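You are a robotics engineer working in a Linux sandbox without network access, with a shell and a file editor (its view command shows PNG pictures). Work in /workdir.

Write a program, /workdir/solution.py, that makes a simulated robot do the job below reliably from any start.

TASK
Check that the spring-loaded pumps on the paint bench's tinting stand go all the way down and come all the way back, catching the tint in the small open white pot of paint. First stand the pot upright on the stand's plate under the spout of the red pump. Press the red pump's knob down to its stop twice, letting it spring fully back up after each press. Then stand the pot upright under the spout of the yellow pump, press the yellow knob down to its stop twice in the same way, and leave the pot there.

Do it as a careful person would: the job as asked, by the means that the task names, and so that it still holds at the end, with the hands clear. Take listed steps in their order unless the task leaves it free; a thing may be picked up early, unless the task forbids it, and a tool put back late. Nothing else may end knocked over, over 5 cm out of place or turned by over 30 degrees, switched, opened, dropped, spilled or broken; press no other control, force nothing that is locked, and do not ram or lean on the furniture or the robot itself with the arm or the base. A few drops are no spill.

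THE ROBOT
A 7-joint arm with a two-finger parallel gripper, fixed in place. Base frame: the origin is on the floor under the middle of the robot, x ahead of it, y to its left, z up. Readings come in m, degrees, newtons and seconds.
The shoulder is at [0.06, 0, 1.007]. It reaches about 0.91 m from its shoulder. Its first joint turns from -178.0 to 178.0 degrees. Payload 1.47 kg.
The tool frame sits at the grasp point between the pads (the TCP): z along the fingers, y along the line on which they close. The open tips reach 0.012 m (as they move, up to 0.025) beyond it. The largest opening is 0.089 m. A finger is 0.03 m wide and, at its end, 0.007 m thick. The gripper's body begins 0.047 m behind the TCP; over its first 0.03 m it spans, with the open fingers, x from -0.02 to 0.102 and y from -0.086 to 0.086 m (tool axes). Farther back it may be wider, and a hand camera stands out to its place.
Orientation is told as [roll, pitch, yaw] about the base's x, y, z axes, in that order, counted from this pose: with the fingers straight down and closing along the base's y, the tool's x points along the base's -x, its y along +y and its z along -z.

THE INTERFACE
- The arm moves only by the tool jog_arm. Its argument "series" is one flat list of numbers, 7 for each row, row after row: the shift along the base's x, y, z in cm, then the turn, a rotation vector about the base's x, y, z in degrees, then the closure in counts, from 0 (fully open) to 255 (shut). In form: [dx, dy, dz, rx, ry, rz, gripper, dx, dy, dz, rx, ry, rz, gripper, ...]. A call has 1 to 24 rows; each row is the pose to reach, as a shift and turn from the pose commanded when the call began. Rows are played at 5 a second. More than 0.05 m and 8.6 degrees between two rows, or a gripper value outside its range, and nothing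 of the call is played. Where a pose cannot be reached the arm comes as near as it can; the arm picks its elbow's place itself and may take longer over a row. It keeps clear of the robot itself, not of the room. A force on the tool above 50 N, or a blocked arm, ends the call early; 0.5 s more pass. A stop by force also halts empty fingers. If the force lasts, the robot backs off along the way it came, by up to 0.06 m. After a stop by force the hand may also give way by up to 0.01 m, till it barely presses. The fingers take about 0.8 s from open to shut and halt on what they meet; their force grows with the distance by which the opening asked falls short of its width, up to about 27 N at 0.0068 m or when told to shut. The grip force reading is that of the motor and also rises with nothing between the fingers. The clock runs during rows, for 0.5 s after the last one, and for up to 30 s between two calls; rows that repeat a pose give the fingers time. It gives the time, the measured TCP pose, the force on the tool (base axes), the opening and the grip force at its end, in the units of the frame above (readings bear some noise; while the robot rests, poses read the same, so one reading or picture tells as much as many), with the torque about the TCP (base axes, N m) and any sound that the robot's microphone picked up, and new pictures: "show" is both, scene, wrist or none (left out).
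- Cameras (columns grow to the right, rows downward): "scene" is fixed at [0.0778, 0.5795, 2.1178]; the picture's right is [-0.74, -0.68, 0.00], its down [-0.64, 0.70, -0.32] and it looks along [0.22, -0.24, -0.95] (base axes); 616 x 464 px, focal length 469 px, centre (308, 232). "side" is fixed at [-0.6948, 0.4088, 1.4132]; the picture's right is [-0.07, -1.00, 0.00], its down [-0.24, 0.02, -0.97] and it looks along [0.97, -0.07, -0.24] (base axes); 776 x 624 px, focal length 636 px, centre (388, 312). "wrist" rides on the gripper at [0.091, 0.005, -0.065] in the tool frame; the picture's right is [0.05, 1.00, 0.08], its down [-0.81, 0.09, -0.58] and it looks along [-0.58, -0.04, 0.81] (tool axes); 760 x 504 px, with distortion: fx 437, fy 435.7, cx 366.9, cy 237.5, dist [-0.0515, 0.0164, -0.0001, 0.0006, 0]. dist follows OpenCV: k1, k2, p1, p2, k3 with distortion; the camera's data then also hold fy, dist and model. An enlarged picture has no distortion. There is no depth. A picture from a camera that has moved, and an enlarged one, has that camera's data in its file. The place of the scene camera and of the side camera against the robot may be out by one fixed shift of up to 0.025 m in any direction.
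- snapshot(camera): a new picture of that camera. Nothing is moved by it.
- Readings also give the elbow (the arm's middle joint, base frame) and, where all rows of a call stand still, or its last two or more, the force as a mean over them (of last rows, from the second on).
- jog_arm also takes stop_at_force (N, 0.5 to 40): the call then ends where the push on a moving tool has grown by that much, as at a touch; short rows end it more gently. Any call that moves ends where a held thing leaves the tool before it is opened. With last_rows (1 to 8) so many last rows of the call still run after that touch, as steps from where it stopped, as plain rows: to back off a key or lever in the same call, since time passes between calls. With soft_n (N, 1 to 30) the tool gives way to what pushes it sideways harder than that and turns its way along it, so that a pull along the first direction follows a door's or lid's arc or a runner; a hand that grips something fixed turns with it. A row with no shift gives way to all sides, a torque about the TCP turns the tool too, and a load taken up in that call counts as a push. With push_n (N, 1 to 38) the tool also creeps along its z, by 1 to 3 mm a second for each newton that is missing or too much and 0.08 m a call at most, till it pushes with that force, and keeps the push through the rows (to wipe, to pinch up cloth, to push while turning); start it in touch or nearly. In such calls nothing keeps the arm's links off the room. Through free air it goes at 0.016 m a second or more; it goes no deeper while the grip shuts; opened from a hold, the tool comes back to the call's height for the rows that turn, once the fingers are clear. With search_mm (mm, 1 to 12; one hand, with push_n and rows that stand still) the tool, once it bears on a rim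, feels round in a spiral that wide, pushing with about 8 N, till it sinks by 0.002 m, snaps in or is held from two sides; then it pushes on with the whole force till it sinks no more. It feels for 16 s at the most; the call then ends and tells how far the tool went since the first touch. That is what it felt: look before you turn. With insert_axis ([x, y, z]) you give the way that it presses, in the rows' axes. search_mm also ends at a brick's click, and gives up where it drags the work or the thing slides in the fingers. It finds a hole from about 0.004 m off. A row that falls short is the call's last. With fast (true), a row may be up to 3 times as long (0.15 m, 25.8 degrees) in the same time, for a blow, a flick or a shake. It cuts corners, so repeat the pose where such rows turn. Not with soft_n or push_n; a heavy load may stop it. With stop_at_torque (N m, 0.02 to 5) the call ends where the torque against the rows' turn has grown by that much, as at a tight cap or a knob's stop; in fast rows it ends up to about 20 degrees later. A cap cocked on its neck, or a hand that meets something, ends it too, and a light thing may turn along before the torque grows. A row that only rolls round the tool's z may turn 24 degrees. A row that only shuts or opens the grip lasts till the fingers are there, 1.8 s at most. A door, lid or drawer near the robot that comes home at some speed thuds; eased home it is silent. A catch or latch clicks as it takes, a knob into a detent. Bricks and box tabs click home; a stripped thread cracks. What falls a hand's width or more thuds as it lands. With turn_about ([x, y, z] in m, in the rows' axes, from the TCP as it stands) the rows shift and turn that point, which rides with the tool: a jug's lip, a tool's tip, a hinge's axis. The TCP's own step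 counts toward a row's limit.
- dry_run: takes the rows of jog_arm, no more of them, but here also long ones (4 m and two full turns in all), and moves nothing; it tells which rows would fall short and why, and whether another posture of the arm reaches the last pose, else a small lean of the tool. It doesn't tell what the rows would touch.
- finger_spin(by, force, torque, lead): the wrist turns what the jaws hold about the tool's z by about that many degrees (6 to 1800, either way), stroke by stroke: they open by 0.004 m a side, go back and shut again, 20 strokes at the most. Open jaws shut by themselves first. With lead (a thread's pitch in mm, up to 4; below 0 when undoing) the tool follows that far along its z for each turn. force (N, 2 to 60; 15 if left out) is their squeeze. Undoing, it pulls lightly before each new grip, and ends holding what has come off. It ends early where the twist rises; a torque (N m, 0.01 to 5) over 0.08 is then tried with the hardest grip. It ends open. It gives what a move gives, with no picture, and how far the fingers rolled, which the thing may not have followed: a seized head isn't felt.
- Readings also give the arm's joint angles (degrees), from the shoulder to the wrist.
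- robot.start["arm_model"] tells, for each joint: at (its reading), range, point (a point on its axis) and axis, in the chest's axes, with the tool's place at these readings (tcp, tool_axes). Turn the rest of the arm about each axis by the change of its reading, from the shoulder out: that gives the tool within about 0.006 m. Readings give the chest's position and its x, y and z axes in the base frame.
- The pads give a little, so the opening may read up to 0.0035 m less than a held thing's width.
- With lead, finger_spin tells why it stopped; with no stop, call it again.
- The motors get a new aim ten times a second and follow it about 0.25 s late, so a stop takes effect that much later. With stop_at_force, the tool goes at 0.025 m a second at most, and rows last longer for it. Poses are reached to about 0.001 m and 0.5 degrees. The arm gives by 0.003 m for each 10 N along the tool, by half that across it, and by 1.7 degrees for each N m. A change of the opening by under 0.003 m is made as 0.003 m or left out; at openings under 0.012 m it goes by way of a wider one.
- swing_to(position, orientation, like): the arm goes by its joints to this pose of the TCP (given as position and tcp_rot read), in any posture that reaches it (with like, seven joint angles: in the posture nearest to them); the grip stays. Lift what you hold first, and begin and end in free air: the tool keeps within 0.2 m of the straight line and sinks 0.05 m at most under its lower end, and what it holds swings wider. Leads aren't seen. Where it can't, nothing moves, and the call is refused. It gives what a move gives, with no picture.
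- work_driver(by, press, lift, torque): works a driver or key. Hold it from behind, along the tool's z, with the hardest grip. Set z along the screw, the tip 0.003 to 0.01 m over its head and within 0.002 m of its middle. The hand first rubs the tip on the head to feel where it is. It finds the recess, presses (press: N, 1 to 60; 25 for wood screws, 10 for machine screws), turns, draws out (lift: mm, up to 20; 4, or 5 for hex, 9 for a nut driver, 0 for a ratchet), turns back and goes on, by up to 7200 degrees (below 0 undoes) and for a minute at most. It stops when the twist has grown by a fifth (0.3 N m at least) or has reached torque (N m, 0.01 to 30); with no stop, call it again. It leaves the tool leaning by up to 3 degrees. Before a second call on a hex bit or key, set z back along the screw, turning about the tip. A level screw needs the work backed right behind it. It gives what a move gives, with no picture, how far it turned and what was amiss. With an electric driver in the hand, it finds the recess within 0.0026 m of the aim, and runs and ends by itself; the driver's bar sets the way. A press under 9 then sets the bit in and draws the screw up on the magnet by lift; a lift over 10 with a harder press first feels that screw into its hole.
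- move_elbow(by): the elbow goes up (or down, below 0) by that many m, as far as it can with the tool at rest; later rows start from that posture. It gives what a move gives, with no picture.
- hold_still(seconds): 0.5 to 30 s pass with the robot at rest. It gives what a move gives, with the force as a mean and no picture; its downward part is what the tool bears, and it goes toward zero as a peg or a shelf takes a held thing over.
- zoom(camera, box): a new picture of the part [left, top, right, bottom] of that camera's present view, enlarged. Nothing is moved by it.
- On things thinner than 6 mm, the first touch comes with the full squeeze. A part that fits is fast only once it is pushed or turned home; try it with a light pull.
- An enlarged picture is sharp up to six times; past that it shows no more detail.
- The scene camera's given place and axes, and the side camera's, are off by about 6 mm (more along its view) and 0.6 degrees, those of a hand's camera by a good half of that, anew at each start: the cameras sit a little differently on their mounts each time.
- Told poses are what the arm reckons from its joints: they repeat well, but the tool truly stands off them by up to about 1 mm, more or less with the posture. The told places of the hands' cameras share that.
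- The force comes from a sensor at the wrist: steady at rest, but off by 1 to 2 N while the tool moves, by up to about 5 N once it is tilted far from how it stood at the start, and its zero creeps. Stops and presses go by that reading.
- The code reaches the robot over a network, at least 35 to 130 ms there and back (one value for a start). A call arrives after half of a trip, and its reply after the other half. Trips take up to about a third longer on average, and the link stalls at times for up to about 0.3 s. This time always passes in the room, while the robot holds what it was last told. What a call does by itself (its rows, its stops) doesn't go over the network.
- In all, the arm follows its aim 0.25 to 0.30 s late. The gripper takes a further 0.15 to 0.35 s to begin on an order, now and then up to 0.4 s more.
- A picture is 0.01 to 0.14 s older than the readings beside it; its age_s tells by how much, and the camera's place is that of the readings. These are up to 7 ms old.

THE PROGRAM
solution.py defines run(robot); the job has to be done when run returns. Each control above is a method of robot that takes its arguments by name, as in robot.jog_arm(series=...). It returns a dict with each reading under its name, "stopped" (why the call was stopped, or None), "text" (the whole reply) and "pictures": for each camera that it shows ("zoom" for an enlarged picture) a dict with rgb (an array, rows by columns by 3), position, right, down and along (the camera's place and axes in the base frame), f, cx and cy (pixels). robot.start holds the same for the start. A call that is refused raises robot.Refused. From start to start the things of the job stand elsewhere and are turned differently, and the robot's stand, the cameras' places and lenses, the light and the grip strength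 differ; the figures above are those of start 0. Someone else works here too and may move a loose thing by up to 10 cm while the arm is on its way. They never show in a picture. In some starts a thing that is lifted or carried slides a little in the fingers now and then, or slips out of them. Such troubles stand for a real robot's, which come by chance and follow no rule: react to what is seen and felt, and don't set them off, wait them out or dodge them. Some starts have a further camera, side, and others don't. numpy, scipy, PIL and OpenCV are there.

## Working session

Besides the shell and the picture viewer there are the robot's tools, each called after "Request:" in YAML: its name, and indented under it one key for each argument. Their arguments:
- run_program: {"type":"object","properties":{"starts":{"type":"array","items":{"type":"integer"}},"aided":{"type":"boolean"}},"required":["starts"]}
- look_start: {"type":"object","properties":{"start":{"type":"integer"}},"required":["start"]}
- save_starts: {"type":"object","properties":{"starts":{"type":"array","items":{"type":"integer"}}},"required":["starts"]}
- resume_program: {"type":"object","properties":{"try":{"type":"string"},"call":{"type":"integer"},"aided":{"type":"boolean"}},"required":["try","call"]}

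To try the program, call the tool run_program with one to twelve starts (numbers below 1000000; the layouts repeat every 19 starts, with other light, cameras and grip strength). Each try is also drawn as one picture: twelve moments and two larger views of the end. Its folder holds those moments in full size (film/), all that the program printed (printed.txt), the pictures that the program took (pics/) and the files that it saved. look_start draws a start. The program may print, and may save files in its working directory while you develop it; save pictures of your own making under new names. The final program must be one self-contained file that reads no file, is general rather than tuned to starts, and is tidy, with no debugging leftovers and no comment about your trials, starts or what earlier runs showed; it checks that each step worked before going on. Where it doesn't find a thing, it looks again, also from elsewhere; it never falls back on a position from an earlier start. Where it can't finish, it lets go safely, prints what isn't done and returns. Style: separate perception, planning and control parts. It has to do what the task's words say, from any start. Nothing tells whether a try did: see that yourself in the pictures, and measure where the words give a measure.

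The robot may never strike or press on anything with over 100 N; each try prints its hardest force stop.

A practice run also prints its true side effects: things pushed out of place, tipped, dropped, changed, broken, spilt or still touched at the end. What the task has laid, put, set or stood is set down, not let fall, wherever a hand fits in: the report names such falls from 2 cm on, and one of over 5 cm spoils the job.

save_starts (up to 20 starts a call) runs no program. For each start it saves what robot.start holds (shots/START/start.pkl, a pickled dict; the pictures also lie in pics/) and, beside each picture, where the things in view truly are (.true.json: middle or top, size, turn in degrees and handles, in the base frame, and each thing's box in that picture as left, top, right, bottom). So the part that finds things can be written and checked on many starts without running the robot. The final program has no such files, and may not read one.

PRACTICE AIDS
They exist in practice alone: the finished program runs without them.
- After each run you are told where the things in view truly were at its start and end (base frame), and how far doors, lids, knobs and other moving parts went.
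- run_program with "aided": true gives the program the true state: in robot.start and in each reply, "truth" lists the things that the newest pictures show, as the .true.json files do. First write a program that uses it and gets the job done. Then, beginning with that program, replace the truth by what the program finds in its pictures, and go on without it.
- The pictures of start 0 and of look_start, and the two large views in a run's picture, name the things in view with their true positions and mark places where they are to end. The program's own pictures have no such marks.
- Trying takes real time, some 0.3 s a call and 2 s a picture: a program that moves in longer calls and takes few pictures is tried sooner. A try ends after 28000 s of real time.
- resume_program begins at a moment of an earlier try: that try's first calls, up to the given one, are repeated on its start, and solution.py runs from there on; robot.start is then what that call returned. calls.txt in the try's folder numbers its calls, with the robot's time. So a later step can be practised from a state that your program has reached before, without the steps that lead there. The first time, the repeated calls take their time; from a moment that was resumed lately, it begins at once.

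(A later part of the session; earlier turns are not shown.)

```bash
cd /workdir; cat dev/src/c_planning.py dev/src/d_control.py
```

```text
# ---------------------------------------------------------------- planning

MARGIN = 0.012  # kept between the hand and the stand
CARRY_HEIGHT = 0.014  # of the pot's foot over the plate
PRESS_POINT = np.array([-0.014, 0.0, 0.0215])  # the shut fingers' lowest edge, in the tool frame

# The hand as balls (x, y, z, radius) in the tool frame: fingers, links, camera, wrist.
HAND = np.array([(0, y, 0.005, 0.017) for y in (-0.02, 0.02)]
                + [(0, y, -0.025, 0.02) for y in (-0.035, 0.035)]
                + [(0, y, -0.065, 0.022) for y in (-0.055, -0.02, 0.02, 0.055)]
                + [(0.085, y, -0.07, 0.022) for y in (-0.04, 0, 0.04)]
                + [(0, 0, z, 0.04) for z in (-0.11, -0.14)]
                + [(0, 0, z, 0.05) for z in (-0.18, -0.22, -0.26)])


def tool_axes(head, lean=0.0, cant=0.0, roll=0.0):
    """Fingers leaning out towards a heading; at roll 0 the camera is under them, at 180 on top."""
    return turn("z", head) @ turn("x", cant) @ turn("y", -lean) @ FINGERS_DOWN @ turn("z", roll)


def shifted(pose, shift):
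    return Pose(pose.position + shift, pose.axes)


def difference(start, end):
    """The shift and the rotation vector that lead from one pose to another."""
    rotation = Rotation.from_matrix(end.axes @ start.axes.T)
    return end.position - start.position, rotation.as_rotvec(degrees=True)


def between(start, end, part):
    shift, rotation = difference(start, end)
    return Pose(start.position + part * shift,
                Rotation.from_rotvec(part * rotation, degrees=True).as_matrix() @ start.axes)


def clearance(stand, pose):
    """The least distance from the hand to the stand's block, pumps and spouts."""
    balls = stand.local(pose.position + HAND[:, :3] @ pose.axes.T)
    boxes = [(*BLOCK, 0.0)]
    for x in PUMP_PITCH * np.arange(len(PUMPS)):
        boxes += [((x, 0, SPOUT_TIP), (x, 0, SPOUT_BEND), SPOUT_RADIUS),
                  ((x, 0, SPOUT_BEND), (x, SPOUT_REACH, SPOUT_BEND), SPOUT_RADIUS),
                  ((x, SPOUT_REACH, 0), (x, SPOUT_REACH, KNOB_TOP - CAN_RADIUS), CAN_RADIUS)]
    return min((length(balls - np.clip(balls, low, high)) - rounding - HAND[:, 3]).min()
               for low, high, rounding in boxes)


def routes(stand, start, end):
    """Ways from one pose to another that keep off the stand, the most direct first."""
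    margin = min(2 * MARGIN, clearance(stand, start) - 0.002, clearance(stand, end) - 0.002)
    detours = [stand.at(0, -back, up) - stand.origin for back, up in
               ((0.04, 0), (0, 0.05), (0.04, 0.05), (0.08, 0.03), (0.04, 0.1), (0.12, 0.06))]
    ways = [[end]] + [[shifted(between(start, end, part), detour), end]
                      for detour in detours for part in (0.5, 0.15, 0.85)]
    for way in ways:
        if all(clearance(stand, between(a, b, part)) >= margin
               for a, b in zip([start, *way], way) for part in np.linspace(0, 1, 20)):
            yield way


def aimed(camera, target, axes, distance):
    """The pose whose camera (its pose in the tool frame) sees a target just above the fingers."""
    sight = axes @ camera.axes @ turn("x", 7) @ UP
    return Pose(target - distance * sight - axes @ camera.position, axes)


def outlook(head, lean=58.0, roll=180.0, radius=0.36):
    """A pose high up and near the robot, facing a heading."""
    return Pose(SHOULDER + turn("z", head) @ [radius, 0, 0.31], tool_axes(head, lean, 0, roll))


def survey_poses(stand, camera):
    """Views of the red and the yellow pump from well-spread sides."""
    target = stand.at(PUMP_PITCH / 2, 0.09, 0.24)
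    return [aimed(camera, target, tool_axes(stand.facing + head, lean, 0, roll), distance)
            for head, lean, roll, distance in
            ((22, 62, 180, 0.37), (0, 48, 90, 0.41), (-5, 25, 25, 0.41), (10, 40, 60, 0.41))]


def bench_places(stand):
    """Where to look for the pot: beside the stand, before it, and at its far end."""
    return [stand.ground(stand.at(x, y, 0)) for x, y in
            ((-0.2, -0.07), (-0.42, -0.1), (0.0, -0.12), (-0.25, 0.12), (0.2, -0.08),
             (-0.45, 0.1), (0.45, -0.12))]


def pot_view_poses(camera, foot):
    """Poses that look down at a place from the side from which the pot is taken."""
    return [aimed(camera, foot + 0.06 * UP, tool_axes(bearing(foot) + head, lean), distance)
            for head, lean, distance in
            ((-30, 20, 0.34), (-45, 15, 0.36), (-30, 28, 0.28), (-30, 5, 0.32), (-55, 25, 0.3))]


def pump_view_poses(stand, camera, pump):
    """Poses that show a pump's knob, its spout and the plate under it from the side."""
    target = stand.by_pump(pump, 0, SPOUT_REACH / 2, 0.18)
    return [aimed(camera, target, tool_axes(stand.facing + head, lean, 0, roll), distance)
            for head, lean, roll, distance in ((0, 42, 90, 0.39), (-10, 45, 80, 0.43))]


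def press_poses(stand, pump):
    """Poses with the shut fingers on top of a knob, the most upright first."""
    knob = stand.by_pump(pump, 0, SPOUT_REACH, KNOB_TOP)
    leaning = [tool_axes(bearing(knob), lean, 0, 180) for lean in range(24, 64, 4)]
    return [Pose(knob - axes @ PRESS_POINT, axes) for axes in leaning]


class Pinch(namedtuple("Pinch", "side lean head")):
    """A hold on the pot's wall, with one finger inside it and well above the paint.

    The side is 1 for the wall to the right of the heading and -1 for that to its left.
    """

    def on(self, pot):
        tipping = np.cross(UP, pot.axis) * (pot.tilt > UPRIGHT)
        frame = Rotation.from_rotvec(tipping).as_matrix() @ turn("z", self.head)
        axes = frame @ tool_axes(0, self.lean, self.side * POT_FLARE)
        wall = POT_RIM_RADIUS * pot.scale - 0.0035
        pads = pot.rim + frame @ [0.0025, -self.side * wall, -0.01]
        return Pose(pads - 0.012 * axes[:, 2], axes)


def drawn_out(pose):
    """A pinch's pose moved up and back till the fingers are just clear of the rim."""
    return shifted(pose, 0.025 * UP - 0.021 * pose.axes[:, 2])


def pinches(stand, pot, sides=(1, -1), leans=(35, 45)):
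    """The holds on a pot for which the stand leaves room, the handiest first."""
    for lean, side, head in product(leans, sides, (-30, -45, -18, -60, -75, -5)):
        pinch = Pinch(side, lean, bearing(pot.rim) + head)
        pose = pinch.on(pot)
        if min(clearance(stand, pose), clearance(stand, drawn_out(pose))) > MARGIN:
            yield pinch


def carry_route(stand, start, end):
    """The way of the hand with the pot: low over the plate, and round the block's corner."""
    above = shifted(end, CARRY_HEIGHT * UP)
    lifted = shifted(start, max(above.position[2] - start.position[2], CARRY_HEIGHT) * UP)
    behind = stand.local(start.position)[1]
    forward = shifted(lifted, stand.at(0, -behind, 0) - stand.origin)
    first = [lifted, forward] if behind > 0.05 else [lifted]
    level = (way for way in routes(stand, first[-1], above)
             if way[0].position[2] < lifted.position[2] + 0.01)
    return first + next(level, [above])


# ----------------------------------------------------------------- control

OPEN, AJAR, SHUT = 0, 150, 255
ROW_TIME, ROW_TURN, MOST_ROWS = 0.2, 8.0, 24
FREE_SPEED, CARRY_SPEED, TOUCH_SPEED = 0.15, 0.03, 0.015
MOST_PRESS_FORCE = 43.0
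STOP_STIFFNESS = 7000.0  # N/m: far stiffer than a pump's spring


class Arm:
    """The robot's controls, in terms of poses."""

    def __init__(self, robot):
        self.robot = robot
        self.state = robot.start
        self.closure = OPEN
        self.camera_error = np.zeros(3)
        view, (position, axes) = View(robot.start["pictures"]["wrist"]), self.pose
        self.camera = Pose(axes.T @ (view.eye - position), axes.T @ view.axes.T)

    @property
    def pose(self):
        return Pose(np.array(self.state["position"], float),
                    turn("xyz", self.state["tcp_rot"]) @ FINGERS_DOWN)

    @property
    def holds_pot(self):
        return self.closure == SHUT and 0.002 < self.state["width"] < 0.02

    def series(self, steps):
        return [float(number) for shift, rotation in steps
                for number in (*(100 * shift), *rotation, self.closure)]

    def jog(self, steps, **options):
        """Play (shift, rotation) steps; tells whether nothing stopped them."""
        self.state = self.robot.jog_arm(series=self.series(steps), **options)
        return not self.state["stopped"]

    def can_follow(self, way):
        steps = [difference(self.pose, pose) for pose in way]
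        return "would fall short" not in self.robot.dry_run(series=self.series(steps))

    def move(self, goal, speed=FREE_SPEED, **options):
        """Go straight to a pose, easing in and out; tells whether the hand got there."""
        shift, rotation = difference(self.pose, goal)
        count = 2 + int(1.5 * max(length(shift) / (speed * ROW_TIME), length(rotation) / ROW_TURN))
        parts = np.linspace(0, 1, count + 1)
        parts = parts ** 2 * (3 - 2 * parts)
        for first in range(0, count, MOST_ROWS):
            rows = parts[first + 1:first + 1 + MOST_ROWS] - parts[first]
            if not self.jog([(part * shift, part * rotation) for part in rows], **options):
                return False
        return length(goal.position - self.pose.position) < 0.008

    def rise(self, height, **options):
        """Go up (or down) from the commanded pose and rest; gives the upward force on the tool."""
        count = 1 + int(abs(height) / 0.004)
        parts = np.minimum(np.arange(1, count + 4) / count, 1)
        self.jog([(part * height * UP, np.zeros(3)) for part in parts], **options)
        return self.state.get("mean force", self.state["contact_force"])[2]

    def grip(self, closure):
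        self.closure = closure
        self.rise(0)

    def look(self):
        self.rise(0, show="wrist")
        blinds = finger_blinds(self.pose, self.state["width"])
        return View(self.state["pictures"]["wrist"], blinds, self.camera_error)

    def brace(self):
        """Swing the elbow out to the side, where the arm gives least under a downward push."""
        for drop in (0.01, 0.02, 0.04) * 4:
            if abs(self.state["joint angles"][2]) < 60:
                self.state = self.robot.move_elbow(by=-drop)

    def unbrace(self):
        self.state = self.robot.move_elbow(by=0.1)

    def set_down(self, unloaded):
        """Lower the held pot till its ground has taken its weight; tells whether it has."""
        self.move(shifted(self.pose, -0.05 * UP), TOUCH_SPEED, stop_at_force=2)
        for _ in range(30):
            if self.rise(-0.001) > unloaded - 0.3:
                return True
        return False

    def press(self):
        """From just over a knob, push it down to its stop and let it come up again.

        Gives the (height, force) readings on the way down and tells whether the stop was felt.
        """
        unloaded = self.rise(0)
        start = self.pose
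        trace, depth, at_stop = [(start.position[2], 0.0)], 0.0, False
        while not at_stop:
            height, force = trace[-1]
            if force > MOST_PRESS_FORCE or start.position[2] - height > 0.04:
                break
            step = 0.004 if 3 < force < 25 else 0.0025
            depth += step
            push = self.rise(-step) - unloaded
            if self.state["stopped"]:
                depth = start.position[2] - self.pose.position[2]
                break
            trace.append((self.pose.position[2], push))
            at_stop = push - force > max(1.5, STOP_STIFFNESS * (height - self.pose.position[2]))
        self.rise(depth)
        return np.array(trace), at_stop
```

```bash
cd /workdir; cat dev/src/e_job.py dev/src/z_debug.py; cat dev/P.py dev/summ.py dev/log.sh dev/rec.py
```

```text
# --------------------------------------------------------------------- job

PRESSES = 2
WELL_PLACED, UNDER_SPOUT = 0.008, 0.015  # of the pot's middle from the spout's line
ATTEMPTS = 8


class Job:
    def __init__(self, robot):
        self.arm = Arm(robot)
        self.scene = View(robot.start["pictures"]["scene"])
        self.stand = None
        self.targets = {}
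        self.pot_place = None
        self.unloaded = 0.0
        self.presses_left = {pump: PRESSES for pump in PUMPS[:2]}

    def do(self):
        self.survey()
        for pump in self.presses_left:
            self.stand_pot_under(pump)
            self.work_pump(pump)

    def go_to(self, poses):
        """Go to the first of these poses that has a clear way in reach; gives it, or None."""
        for pose in poses:
            if clearance(self.stand, pose) < 0.005:
                continue
            ways = islice(routes(self.stand, self.arm.pose, pose), 3)
            way = next(filter(self.arm.can_follow, ways), None)
            if way and all(self.arm.move(step) for step in way):
                return pose
        return None

    def look_round(self):
        """Find the stand with the hand's camera, first where the scene camera suggests."""
        arm = self.arm
        hint = spot_stand(self.scene)
        ahead = bearing(hint.at(PUMP_PITCH / 2, SPOUT_REACH, 0)) if hint else 0.0
        arm.move(shifted(arm.pose, 0.07 * UP))
        unwinding = 90 if arm.state["joint angles"][6] < 0 else 270
        arm.move(outlook((bearing(arm.pose.position) + ahead) / 2, 10, unwinding, 0.28))
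        for head in (ahead, ahead / 2, 0, 35, 70, 20, -35, -70):
            arm.move(outlook(head))
            view = arm.look()
            stand = find_stand(view)
            if stand:
                return view, stand
        raise Unfinished("the tinting stand was not found")

    def survey(self):
        """Measure the stand and its spouts, and with them the error of the hand's camera."""
        sightings = [self.look_round()]
        self.stand = sightings[0][1]
        for pose in survey_poses(self.stand, self.arm.camera):
            if len(sightings) < 4 and self.go_to([pose]):
                view = self.arm.look()
                stand = find_stand(view)
                if stand and length(stand.origin - self.stand.origin) < 0.04:
                    sightings.append((view, stand))
        if len(sightings) < 2:
            raise Unfinished("the tinting stand was not seen from a second side")
        self.stand, self.arm.camera_error = merge_sightings(sightings)
        DBG('merged', self.stand.origin, self.stand.yaw, self.arm.camera_error)
        self.targets = {pump: self.stand.by_pump(pump) + spout_offset(sightings, pump)
                        for pump in self.presses_left}

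    def search_pot(self):
        """Look for the pot where it last was, then all over the bench, then from other sides."""
        places = bench_places(self.stand)
        if self.pot_place is not None:
            places.insert(0, self.pot_place)
        for first, place in product((0, 1), places):
            if self.go_to(pot_view_poses(self.arm.camera, place)[first:]):
                pot = find_pot(self.arm.look(), self.stand, place, 0.3)
                if pot:
                    self.pot_place = pot.foot
                    return pot
        raise Unfinished("no standing pot was found")

    def close_in(self, pot, placed):
        """Bring the fingers over the pot's wall, following the pot if it is not quite there.

        Gives the pinch, its pose and the pose that puts the pot down; None if the pot is gone.
        """
        for pinch in pinches(self.stand, pot):
            end = next(pinches(self.stand, placed, [pinch.side], [pinch.lean]), None)
            for _ in range(3):
                if not end or not self.go_to([drawn_out(pinch.on(pot))]):
                    break
                expected, pot = pot, find_pot(self.arm.look(), self.stand, pot.foot, 0.025)
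                if not pot or clearance(self.stand, pinch.on(pot)) < MARGIN / 2:
                    return None
                if length(pot.rim - expected.rim) < 0.006:
                    return pinch.on(pot), end.on(placed)
        raise Unfinished("the hand cannot get at the pot")

    def move_pot(self, pot, target):
        """One attempt to pick the pot up and stand it on the target."""
        arm = self.arm
        poses = self.close_in(pot, Pot(target + POT_HEIGHT * pot.scale * UP, UP, pot.scale))
        if not poses:
            return
        self.unloaded = arm.rise(0)
        if arm.move(poses[0], TOUCH_SPEED, stop_at_force=4):
            arm.grip(SHUT)
            lifted, *way = carry_route(self.stand, *poses)
            if arm.holds_pot and arm.move(lifted, CARRY_SPEED):
                for pose in way:
                    if not (arm.holds_pot and arm.move(pose, 2 * CARRY_SPEED, stop_at_force=5)):
                        break
        self.let_go()

    def let_go(self):
        """Set down what is held, and draw the fingers out of the pot."""
        arm = self.arm
        if arm.holds_pot and not arm.set_down(self.unloaded):
            raise Unfinished("nothing takes the pot's weight")
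        self.pot_place = self.stand.ground(arm.pose.position)
        arm.grip(AJAR)
        arm.move(drawn_out(arm.pose), CARRY_SPEED)

    def stand_pot_under(self, pump):
        target = self.targets[pump]
        self.arm.grip(AJAR)
        for _ in range(ATTEMPTS):
            pot = self.search_pot()
            if pot.stands_at(target, WELL_PLACED):
                return
            self.move_pot(pot, target)
        raise Unfinished(f"the pot could not be stood under the {pump} spout")

    def inspect(self, pump):
        """See that the pot is under the spout, or put it back; gives how far the knob is sunk."""
        for _ in range(3):
            for pose in pump_view_poses(self.stand, self.arm.camera, pump):
                if self.go_to([pose]):
                    view = self.arm.look()
                    pot = find_pot(view, self.stand, self.targets[pump], 0.03)
                    depth = knob_depth(view, self.stand, pump)
                    if pot and pot.stands_at(self.targets[pump], UNDER_SPOUT) and depth is not None:
                        return depth
            self.stand_pot_under(pump)
        raise Unfinished(f"the {pump} pump was not seen with the pot under its spout")

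    def work_pump(self, pump):
        arm = self.arm
        at_rest = self.inspect(pump)
        while self.presses_left[pump]:
            arm.grip(SHUT)
            hover = self.go_to([shifted(pose, 0.03 * UP) for pose in press_poses(self.stand, pump)])
            if not hover:
                raise Unfinished(f"the {pump} knob is out of reach")
            arm.brace()
            if not arm.move(shifted(hover, -0.022 * UP), CARRY_SPEED):
                raise Unfinished(f"the hand did not get to the {pump} knob")
            trace, at_stop = arm.press()
            DBG('press', trace[:, 0] * 1000, trace[:, 1], at_stop)
            arm.move(hover, CARRY_SPEED)
            arm.unbrace()
            if not at_stop:
                raise Unfinished(f"the {pump} knob did not go down to a stop")
            self.presses_left[pump] -= 1
            if self.inspect(pump) > at_rest + 0.002:
                raise Unfinished(f"the {pump} knob did not come all the way back")


def run(robot):
    job = Job(robot)
    try:
        job.do()
        print("Done: both pumps went down to their stops and came back twice.")
    except (Unfinished, robot.Refused) as reason:
        print(f"Not done: {reason}. Presses still to make: {job.presses_left}.")


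import pickle as _pk, sys as _sys, traceback as _tb
np.set_printoptions(precision=4,suppress=True,linewidth=250,legacy='1.25')
def DBG(*a): print('   #',*[round(x,3) if isinstance(x,float) else x for x in a])
class _Rec:
    def __init__(s,r): s.r=r; s.start=r.start; s.Refused=r.Refused; s.rec=[]; s.T={}; s.n=0; s.note('start',r.start)
    def note(s,tag,o):
        s.T.update({t['name']:t for t in o.get('truth',[])}); pot=s.T.get('tinting pot',{})
        if 'position' in o and 'dry' not in tag:
            print(s.n,tag,o['t'],o['position'],'F',o.get('mean force',o['contact_force']),'T',o['wrist_torque'],'w',o['width'],'q',[int(a) for a in o['joint angles']],*(('pot',pot.get('centre'),pot.get('tilt'),[t['now'] for t in s.T.values() if 'now' in t]) if pot else ()),*[(k,o[k]) for k in o if 'sound' in k or 'heard' in k],'STOP '+o['stopped'] if o['stopped'] else '')
        elif 'would fall short' in o: print(s.n,tag,'SHORT',o['text'][:200].replace('\n',' '))
        if o.get('pictures'): s.rec.append((tag,o,dict(s.T)))
    def __getattr__(s,name):
        def f(**k):
            o=getattr(s.r,name)(**k); s.n+=1
            st=[x.name for x in _tb.extract_stack()[:-1] if not x.name.startswith('<') and x.name not in('jog',)]
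            s.note(('dry ' if name=='dry_run' else '')+'/'.join(st[-3:]),o); return o
        return f
_run=run
def run(robot):
    r=_Rec(robot)
    try: _run(r)
    except Exception: print(_tb.format_exc())
    _pk.dump(r.rec,open('rec.pkl','wb'))
    print(' '*2000+'.')
import sys,glob; sys.path.insert(0,'/workdir/dev')
LOG=[]
def DBG(*a): LOG.append(a)
for f in sorted(glob.glob('/workdir/dev/src/[a-e]_*.py')): exec(compile(open(f).read(),f,'exec'))
np.set_printoptions(precision=3,suppress=True,linewidth=200)
def true_stand(T):
    r=np.array(T['red tint pump']['handles'][0]); y=np.array(T['yellow tint pump']['handles'][0])
    g=np.array(T['red tint stand']['top']); gy=np.array(T['yellow tint stand']['top'])
    return Stand(g,heading((y-r)+(gy-g)))
def draw(im,view,solid,col=(0,255,0)):
    for p in view.outline(solid).pixels:
        if abs(p).max()<5000: cv2.circle(im,(int(round(p[0]*16)),int(round(p[1]*16))),16,col,-1,cv2.LINE_AA,4)
def und(pic):
    v=View(pic); return cv2.undistort(np.ascontiguousarray(pic['rgb']),v.lens,np.array(pic.get('dist',[0]*5),float))
def wview(o):
    pose=Pose(np.array(o['position']),turn('xyz',o['tcp_rot'])@FINGERS_DOWN)
    return View(o['pictures']['wrist'],finger_blinds(pose,o['width']))
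import sys,re,glob,pickle,os
sys.path.insert(0,'/workdir/dev')
from P import *
import util
num=lambda s:[float(x) for x in re.findall(r'-?\d+\.?\d*(?:e-?\d+)?',s)]
for d in sorted(sum([glob.glob(f'/workdir/runs/{a}*') for a in sys.argv[1:]],[]),key=os.path.getmtime):
    L=open(d+'/printed.txt').read().splitlines(); L=[l for l in L if l.strip(' -.')]
    print('==',os.path.basename(d),L[-1][:150] if not L[-1].startswith('Done') else 'Done')
    try: T=pickle.load(open(d+'/rec.pkl','rb'))[-1][2]; ts=true_stand(T)
    except Exception: ts=None
    out=[]
    for l in L:
        if '# merged' in l:
            v=num(l); out.append(f'cam {np.round(np.array(v[4:7])*1000)}')
            if ts: out.append(f'standerr {np.round(ts.local(np.array(v[:3]))*1000)} {v[3]-ts.yaw:.1f}')
        if '# spout' in l: v=num(l); out.append(f'sp {np.hypot(*v[:2])*1000:.0f}/{v[-1]:.2f}')
    out.append('stand '+' '.join('%.2f'%num(l)[-1] for l in L if '# stand' in l))
    ps=[num(l) for l in L if '# pot' in l][::2]; ks=[num(l) for l in L if '# knob' in l]
    if ps: out.append('pot n%d sup %.2f in %.2f'%(len(ps),min(p[-1] for p in ps),min(p[-2] for p in ps)))
    if ks: out.append('knob '+' '.join('%.1f'%(k[3]*1000) for k in ks)+' sup %.2f'%min(k[-1] for k in ks))
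    print('  ',' | '.join(out)); out=[]; q=None; Q=[]
    for l in L:
        m=re.search(r' q (\[[^]]*\])',l)
        if m: q=eval(m.group(1)); Q.append(q)
        if '# press' in l:
            z,f=[np.array(num(x)) for x in re.findall(r'\[[^]]*\]',l)[:2]]; i=np.argmax(f>1)
            out.append(f'{z[i]-z[-1]:.1f}mm {f[-1]:.0f}N J3={q[2]} J4={q[3]} {l.split()[-1][0]}')
    if Q: print('  ',' | '.join(out),'maxq',np.abs(Q).max(0))
    for l in L:
        if ('STOP' in l and not ('set_down/move' in l and 'as was asked' in l)) or 'sound' in l or 'Error' in l: print('    !',re.sub(r' T \[[^]]*\]','',l)[:330])
#!/bin/bash
# log.sh run from to
grep -v "press/rise\|^---\|^ *$" /workdir/runs/$1/printed.txt | awk -v a=$2 -v b=$3 '/^[0-9]/{n=$1} n>=a && n<=b' | sed -E 's/ \[(-?0.0, )+-?0.0\] *//; s/, /,/g; s/stopped in row/row/; s/ the commanded pose.*//' | cut -c1-${4:-220}
import sys,pickle,cv2
sys.path.insert(0,'/workdir/dev')
from mont import mont
rec=pickle.load(open(sys.argv[1]+'/rec.pkl','rb')); ims=[]
print([(i,r[0]) for i,r in enumerate(rec)])
for i in map(int,sys.argv[2:]):
    tag,o,T=rec[i]
    im=cv2.resize(o['pictures']['wrist']['rgb'],None,fx=.65,fy=.65,interpolation=cv2.INTER_AREA); cv2.putText(im,f'{i} {tag}',(5,18),0,.55,(0,255,0),2); ims.append(im)
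mont(ims,3,'/workdir/dev/a.png')
```

```bash
cd /workdir; dev/log.sh 011_start9 18 60 260; echo; cat dev/x_slip.py; dev/log.sh 012_start9 0 100 240
```

```text
19 close_in/go_to/move 38.0 [0.4102,-0.139,1.017] F [0.1,-0.5,0.1] T [0.08,0.02,0.03] w 0.0368 q [-22,-43,5,158,-17,33,-137] pot [0.453,-0.121,0.93] 0
20 close_in/look/rise 39.4 [0.4105,-0.1387,1.0175] F [0.01,-0.42,0.16] T [0.07,0.01,0.02] w 0.0368 q [-22,-43,5,158,-16,33,-137] pot [0.453,-0.121,0.93] 0
   # pot [ 0.4532 -0.1222  0.976 ] 0.073 1.0 0.001 0.74372256 1.0
   # pot [ 0.4526 -0.122   0.9757] 0.932 1.0 0.0 0.7419259 1.0
21 stand_pot_under/move_pot/rise 40.9 [0.4105,-0.1387,1.0175] F [0.0,-0.41,0.17] T [0.07,0.02,0.03] w 0.0368 q [-22,-43,5,158,-16,33,-137] pot [0.453,-0.121,0.93] 0
22 stand_pot_under/move_pot/move 46.1 [0.4189,-0.147,0.9763] F [-0.1,0.0,0.3] T [0.03,0.02,0.0] w 0.0368 q [-25,-37,6,161,-20,23,-133] pot [0.453,-0.121,0.93] 0
23 move_pot/grip/rise 48.5 [0.4199,-0.1476,0.9765] F [-0.01,-0.46,0.52] T [-0.05,0.08,0.02] w 0.0083 q [-25,-37,6,161,-20,23,-133] pot [0.452,-0.124,0.93] 0
24 stand_pot_under/move_pot/move 50.9 [0.4195,-0.147,1.0039] F [0.0,-0.1,-3.0] T [-0.05,0.12,0.01] w 0.0032 q [-22,-39,4,158,-18,29,-136] pot [0.455,-0.122,0.938] 1
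25 stand_pot_under/move_pot/move 58.2 [0.4302,-0.3119,1.0047] F [-0.1,0.0,0.3] T [0.03,0.0,0.01] w 0.0 q [-39,-17,1,142,-27,23,-129] pot [0.434,-0.197,0.933] 75STOP row 20: the held thing left the tool;
26 let_go/grip/rise 60.3 [0.4301,-0.3119,1.0046] F [-0.14,-0.08,0.27] T [0.06,0.01,0.02] w 0.0368 q [-39,-17,1,142,-27,23,-129] pot [0.445,-0.163,0.926] 85
27 move_pot/let_go/move 63.3 [0.4236,-0.3019,1.0465] F [0.1,-0.3,0.1] T [0.05,0.01,0.0] w 0.0368 q [-36,-22,0,139,-23,31,-132] pot [0.445,-0.163,0.926] 85
29 search_pot/go_to/move 66.0 [0.3717,-0.2047,1.1862] F [0.1,-0.2,-0.1] T [0.04,0.02,0.0] w 0.0368 q [-31,-29,4,113,-11,81,-136] pot [0.445,-0.163,0.926] 85
30 search_pot/look/rise 67.4 [0.3714,-0.2047,1.1866] F [0.01,-0.03,-0.14] T [0.01,0.01,0.0] w 0.0368 q [-31,-29,4,113,-11,81,-136] pot [0.445,-0.163,0.926] 85
   # pot [ 0.4641 -0.2694  0.9822] 0.038 0.981 -0.006 0.33543363 0.245
   # pot [ 0.4583 -0.2668  0.9896] 4.388 0.998 -0.0 0.33276355 0.249
   # pot [ 0.4883 -0.1711  0.9767] 0.009 1.003 0.001 0.77405316 0.231
   # pot [ 0.4924 -0.1669  0.9766] 7.239 1.002 0.002 0.76894623 0.322
32 search_pot/go_to/move 70.3 [0.4731,-0.0744,1.1711] F [0.0,-0.2,0.2] T [0.05,-0.01,0.01] w 0.0368 q [-19,-22,12,110,-7,75,-140] pot [0.445,-0.163,0.926] 85
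33 search_pot/look/rise 71.7 [0.4728,-0.0747,1.1712] F [-0.13,-0.29,0.25] T [0.07,-0.01,0.01] w 0.0368 q [-19,-22,12,110,-7,75,-140] pot [0.445,-0.163,0.926] 85
   # pot [ 0.4396 -0.1652  0.9782] 0.05 1.005 0.002 0.65023226 0.263
   # pot [ 0.4415 -0.1621  0.9775] 6.596 1.004 0.002 0.6604863 0.407
   # pot [ 0.5056 -0.1286  0.9733] 0.01 0.995 -0.002 0.62688816 0.233
   # pot [ 0.4961 -0.1089  0.9793] 14.11 1.008 0.006 0.6296852 0.495
   # pot [ 0.4739 -0.1837  0.9791] 0.01 1.008 0.003 0.5776851 0.201
   # pot [ 0.4766 -0.1989  0.9781] 15.23 1.004 0.006 0.543297 0.258
   # pot [ 0.8742 -0.1106  0.9713] 0.018 0.988 -0.003 0.4912239 0.154
   # pot [ 0.8716 -0.1123  0.9803] 11.918 1.007 0.006 0.48828802 0.265
35 search_pot/go_to/move 74.8 [0.5955,0.0645,1.1719] F [0.0,-0.1,0.1] T [0.02,0.0,-0.01] w 0.0368 q [-11,1,23,87,-14,76,-138] pot [0.445,-0.163,0.926] 85
36 search_pot/look/rise 76.2 [0.5953,0.0642,1.172] F [-0.11,-0.15,0.06] T [0.02,-0.01,0.0] w 0.0368 q [-11,1,23,87,-14,76,-138] pot [0.445,-0.163,0.926] 85
   # pot [ 0.8884 -0.0553  0.9741] 0.031 0.997 -0.001 0.49411905 0.208
   # pot [ 0.887  -0.0584  0.9832] 13.78 1.014 0.009 0.49184877 0.511
   # pot [ 0.5351 -0.1203  0.9773] 0.022 1.003 0.002 0.5184833 0.282
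   # pot [ 0.5312 -0.1065  0.9786] 16.785 1.007 0.007 0.53193086 0.404
   # pot [ 0.8762 -0.1059  0.972 ] 0.01 0.993 -0.003 0.48169968 0.204
   # pot [ 0.8793 -0.0965  0.9792] 10.315 1.007 0.005 0.48000324 0.269
   # pot [0.7356 0.2031 0.9817] 0.034 1.012 0.005 0.336624 0.186
   # pot [0.7409 0.203  0.9797] 4.769 1.008 0.004 0.33750242 0.279
38 search_pot/go_to/move 81.0 [0.3258,-0.1461,1.1712] F [0.1,-0.1,0.3] T [0.03,0.02,-0.02] w 0.0368 q [-25,-42,4,124,-10,84,-135] pot [0.445,-0.163,0.926] 85
39 search_pot/look/rise 82.4 [0.3261,-0.146,1.1711] F [0.09,0.02,0.23] T [0.03,0.03,-0.02] w 0.0368 q [-25,-42,4,124,-10,84,-135] pot [0.445,-0.163,0.926] 85
   # pot [ 0.4585 -0.1654  0.9866] 0.01 1.022 0.009 0.8046112 0.296
   # pot [ 0.4766 -0.1691  0.9828] 14.475 1.013 0.009 0.7627576 0.288
   # pot [ 0.4539 -0.1232  0.9865] 0.045 1.022 0.009 0.8308214 0.369
   # pot [ 0.4645 -0.1228  0.981 ] 10.144 1.011 0.006 0.8246414 0.378
   # pot [ 0.4662 -0.2718  0.984 ] 0.022 0.985 -0.005 0.28356433 0.254
   # pot [ 0.4648 -0.273   0.9861] 6.126 0.989 -0.003 0.28124583 0.365
   # pot [ 0.4389 -0.2002  0.9777] 0.019 1.005 0.002 0.7484368 0.288
   # pot [ 0.4355 -0.2001  0.9821] 8.488 1.013 0.007 0.74768543 0.39
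41 search_pot/go_to/move 87.0 [0.6461,-0.1703,1.1711] F [-0.1,-0.1,0.4] T [0.04,0.0,0.0] w 0.0368 q [-18,17,9,67,-16,80,-138] pot [0.445,-0.163,0.926] 85
42 search_pot/look/rise 88.4 [0.646,-0.1704,1.1712] F [-0.04,-0.12,0.38] T [0.05,0.03,-0.01] w 0.0368 q [-18,17,9,67,-16,80,-138] pot [0.445,-0.163,0.926] 85
   # pot [ 0.8425 -0.2009  0.9787] 0.004 1.008 0.003 0.52089834 0.239
   # pot [ 0.8471 -0.1969  0.979 ] 16.192 1.008 0.007 0.5199423 0.257
   # pot [ 0.8597 -0.1453  0.9801] 0.007 1.01 0.004 0.5152798 0.234
   # pot [ 0.8656 -0.1435  0.9819] 6.336 1.012 0.006 0.5127304 0.176
   # pot [ 0.8737 -0.099   0.9804] 0.006 1.011 0.004 0.519604 0.247
   # pot [ 0.8766 -0.1008  0.9809] 5.136 1.011 0.005 0.5183186 0.241
   # pot [ 0.5752 -0.1911  0.9746] 0.001 0.999 -0.001 0.67291206 0.294
   # pot [ 0.5713 -0.1873  0.9745] 0.994 0.998 -0.001 0.6751166 0.238
44 search_pot/go_to/move 93.8 [0.2603,-0.2951,1.1867] F [0.1,0.0,0.2] T [0.02,0.01,-0.01] w 0.0368 q [-37,-32,-5,115,-18,83,-130] pot [0.445,-0.163,0.926] 85
45 search_pot/look/rise 95.3 [0.2605,-0.295,1.1864] F [0.02,-0.05,0.12] T [0.05,0.0,-0.01] w 0.0368 q [-37,-32,-5,115,-18,83,-130] pot [0.445,-0.163,0.926] 85
46 dry search_pot/go_to/can_follow SHORT would fall short: row 1 (row 1: the arm is stretched; short by 0.04 m and 4.0 degrees; no clear posture reaches the last pose from here; it does with the tool turned by [3.0,-29.0,7.0] degrees about
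47 dry search_pot/go_to/can_follow SHORT would fall short: row 2 (row 2: the arm is stretched; short by 0.038 m and 3.0 degrees; no clear posture reaches the last pose from here; it does with the tool turned by [3.0,-29.0,7.0] degrees abou
48 dry search_pot/go_to/can_follow SHORT would fall short: row 2 (row 2: the arm is stretched; short by 0.038 m and 4.0 degrees; no clear posture reaches the last pose from here; it does with the tool turned by [3.0,-29.0,7.0] degrees abou
49 dry search_pot/go_to/can_follow SHORT would fall short: row 1 (row 1: the arm is stretched; short by 0.132 m and 9.0 degrees; no clear posture reaches the last pose from here)
50 dry search_pot/go_to/can_follow SHORT would fall short: row 2 (row 2: the arm is stretched; short by 0.123 m and 8.0 degrees; no clear posture reaches the last pose from here)
51 dry search_pot/go_to/can_follow SHORT would fall short: row 2 (row 2: the arm is stretched; short by 0.127 m and 8.0 degrees; no clear posture reaches the last pose from here)
53 search_pot/go_to/move 101.3 [0.7216,-0.0742,1.1208] F [-0.1,-0.7,0.9] T [0.15,0.03,0.03] w 0.0368 q [-14,23,18,70,-28,69,-129] pot [0.445,-0.163,0.926] 85
54 search_pot/go_to/move 103.1 [0.7751,-0.0474,1.1132] F [-0.1,0.0,0.2] T [0.03,-0.01,0.0] w 0.0368 q [-8,36,18,51,-31,73,-134] pot [0.445,-0.163,0.926] 85
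55 search_pot/look/rise 104.5 [0.775,-0.0479,1.1132] F [0.0,-0.28,0.34] T [0.06,0.02,0.0] w 0.0368 q [-8,36,18,51,-31,73,-134] pot [0.445,-0.163,0.926] 85
   # pot [ 0.8878 -0.0571  0.9775] 0.004 1.002 0.002 0.5069306 0.227
   # pot [ 0.8779 -0.0605  0.977 ] 14.693 1.002 0.004 0.50392056 0.37
   # pot [ 0.85   -0.1825  0.9753] 0.015 1.0 -0.0 0.46062404 0.274
   # pot [ 0.8462 -0.181   0.9753] 3.871 1.001 0.0 0.45617393 0.301
   # pot [ 0.8768 -0.0973  0.9763] 0.006 1.002 0.001 0.48089638 0.234
   # pot [ 0.883  -0.1025  0.9834] 13.332 1.009 0.01 0.48112816 0.175
   # pot [ 0.9578 -0.0747  0.9702] 0.011 0.99 -0.004 0.30905387 0.147
   # pot [ 0.9607 -0.0775  0.9745] 10.074 0.996 0.001 0.3008958 0.23
57 search_pot/go_to/move 110.3 [0.3421,-0.3044,1.1503] F [-0.3,-0.1,-0.2] T [0.02,-0.04,0.01] w 0.0368 q [-35,-24,-1,116,-18,73,-123] pot [0.445,-0.163,0.926] 85
58 search_pot/go_to/move 114.2 [0.1066,-0.4447,1.1709] F [0.0,0.0,0.3] T [0.02,0.0,-0.01] w 0.0368 q [-49,-18,-21,105,-22,78,-129] pot [0.445,-0.163,0.926] 85
59 search_pot/look/rise 115.6 [0.1067,-0.4445,1.171] F [0.07,0.03,0.17] T [0.0,0.01,-0.01] w 0.0368 q [-49,-18,-21,105,-22,78,-129] pot [0.445,-0.163,0.926] 85
   # pot [-0.1733 -0.5835  0.975 ] 0.016 1.001 -0.0 0.47217378 0.306
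   # pot [-0.1798 -0.5903  0.9756] 14.038 1.0 0.003 0.47792113 0.485
   # pot [-0.0952 -0.5404  0.9707] 0.046 0.99 -0.004 0.4626346 0.259
   # pot [-0.094  -0.5424  0.9757] 4.317 1.001 0.001 0.45614958 0.324
   # pot [-0.056  -0.405   0.9756] 0.007 1.0 0.0 0.4080765 0.188
   # pot [-0.0525 -0.4041  0.9761] 3.541 1.002 0.001 0.40996626 0.26
   # pot [-0.2383 -0.6196  0.9751] 0.038 0.996 0.0 0.5066932 0.153
   # pot [-0.2398 -0.6245  0.9768] 6.219 0.999 0.002 0.50705594 0.354


def _run(robot):
    robot.start['pictures']=robot.snapshot(camera='wrist')['pictures']
    arm=Arm(robot); arm.closure=AJAR
    arm.grip(SHUT); print('gf',arm.state['grasp_force'])
    p0=arm.pose
    for k in range(3):
        for i in range(12 if k==0 else 6): arm.rise(0.003 if k==0 else .006)
        arm.set_down(0.2); arm.grip(AJAR); arm.move(p0,.02); arm.grip(SHUT)
0 start 46.1 [0.4192,-0.1469,0.9762] F [-0.1,0.0,0.3] T [0.03,0.02,0.0] w 0.0368 q [-25,-37,6,161,-20,23,-133] pot [0.453,-0.121,0.93] 0
2 _run/grip/rise 48.6 [0.4193,-0.1469,0.9765] F [0.41,0.03,0.64] T [0.0,0.06,-0.01] w 0.0083 q [-25,-37,6,161,-20,23,-133] pot [0.452,-0.123,0.931] 1
3 _run/look/rise 50.0 [0.4193,-0.1469,0.9765] F [0.72,-0.08,1.09] T [0.0,0.05,-0.01] w 0.0083 q [-25,-37,6,161,-20,23,-133] pot [0.452,-0.123,0.931] 1
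4 run/_run/move 52.3 [0.4192,-0.1471,1.0044] F [-0.1,-0.3,-3.0] T [-0.02,0.11,0.01] w 0.0032 q [-23,-39,4,157,-18,30,-136] pot [0.455,-0.122,0.938] 1
5 _run/look/rise 53.7 [0.4191,-0.1472,1.0042] F [-0.07,-0.29,-3.06] T [-0.04,0.1,0.0] w 0.0032 q [-23,-39,4,158,-18,29,-136] pot [0.455,-0.123,0.938] 1
6 run/_run/rise 55.4 [0.4192,-0.1479,1.0075] F [0.02,-0.24,-3.15] T [-0.02,0.12,0.02] w 0.0032 q [-23,-39,4,157,-18,30,-136] pot [0.455,-0.123,0.942] 1
7 run/_run/rise 57.0 [0.4198,-0.1473,1.0117] F [0.06,-0.39,-3.16] T [-0.01,0.13,0.02] w 0.0032 q [-22,-39,4,156,-18,31,-136] pot [0.456,-0.123,0.946] 1
8 run/_run/rise 58.6 [0.4189,-0.1473,1.0159] F [0.08,-0.42,-2.8] T [0.0,0.15,0.01] w 0.0032 q [-22,-40,4,156,-18,32,-136] pot [0.455,-0.123,0.95] 1
9 run/_run/move 60.5 [0.4195,-0.1274,1.0167] F [-0.2,-0.5,-3.0] T [0.0,0.1,0.03] w 0.0032 q [-21,-41,6,156,-17,33,-134] pot [0.455,-0.103,0.951] 1
10 run/_run/move 62.5 [0.4193,-0.1078,1.0161] F [-0.1,-0.4,-3.0] T [0.01,0.12,0.03] w 0.0032 q [-21,-43,10,157,-15,35,-132] pot [0.455,-0.083,0.95] 1
11 run/_run/move 64.6 [0.4191,-0.087,1.0161] F [-0.2,-0.4,-2.8] T [0.0,0.11,0.04] w 0.0032 q [-19,-44,12,157,-15,37,-129] pot [0.455,-0.062,0.95] 1
12 run/_run/move 66.6 [0.4198,-0.067,1.0159] F [-0.2,-0.5,-2.8] T [0.02,0.1,0.04] w 0.0032 q [-18,-44,15,157,-14,38,-126] pot [0.456,-0.043,0.95] 1
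                                                                                                                                                                                                                                                
```

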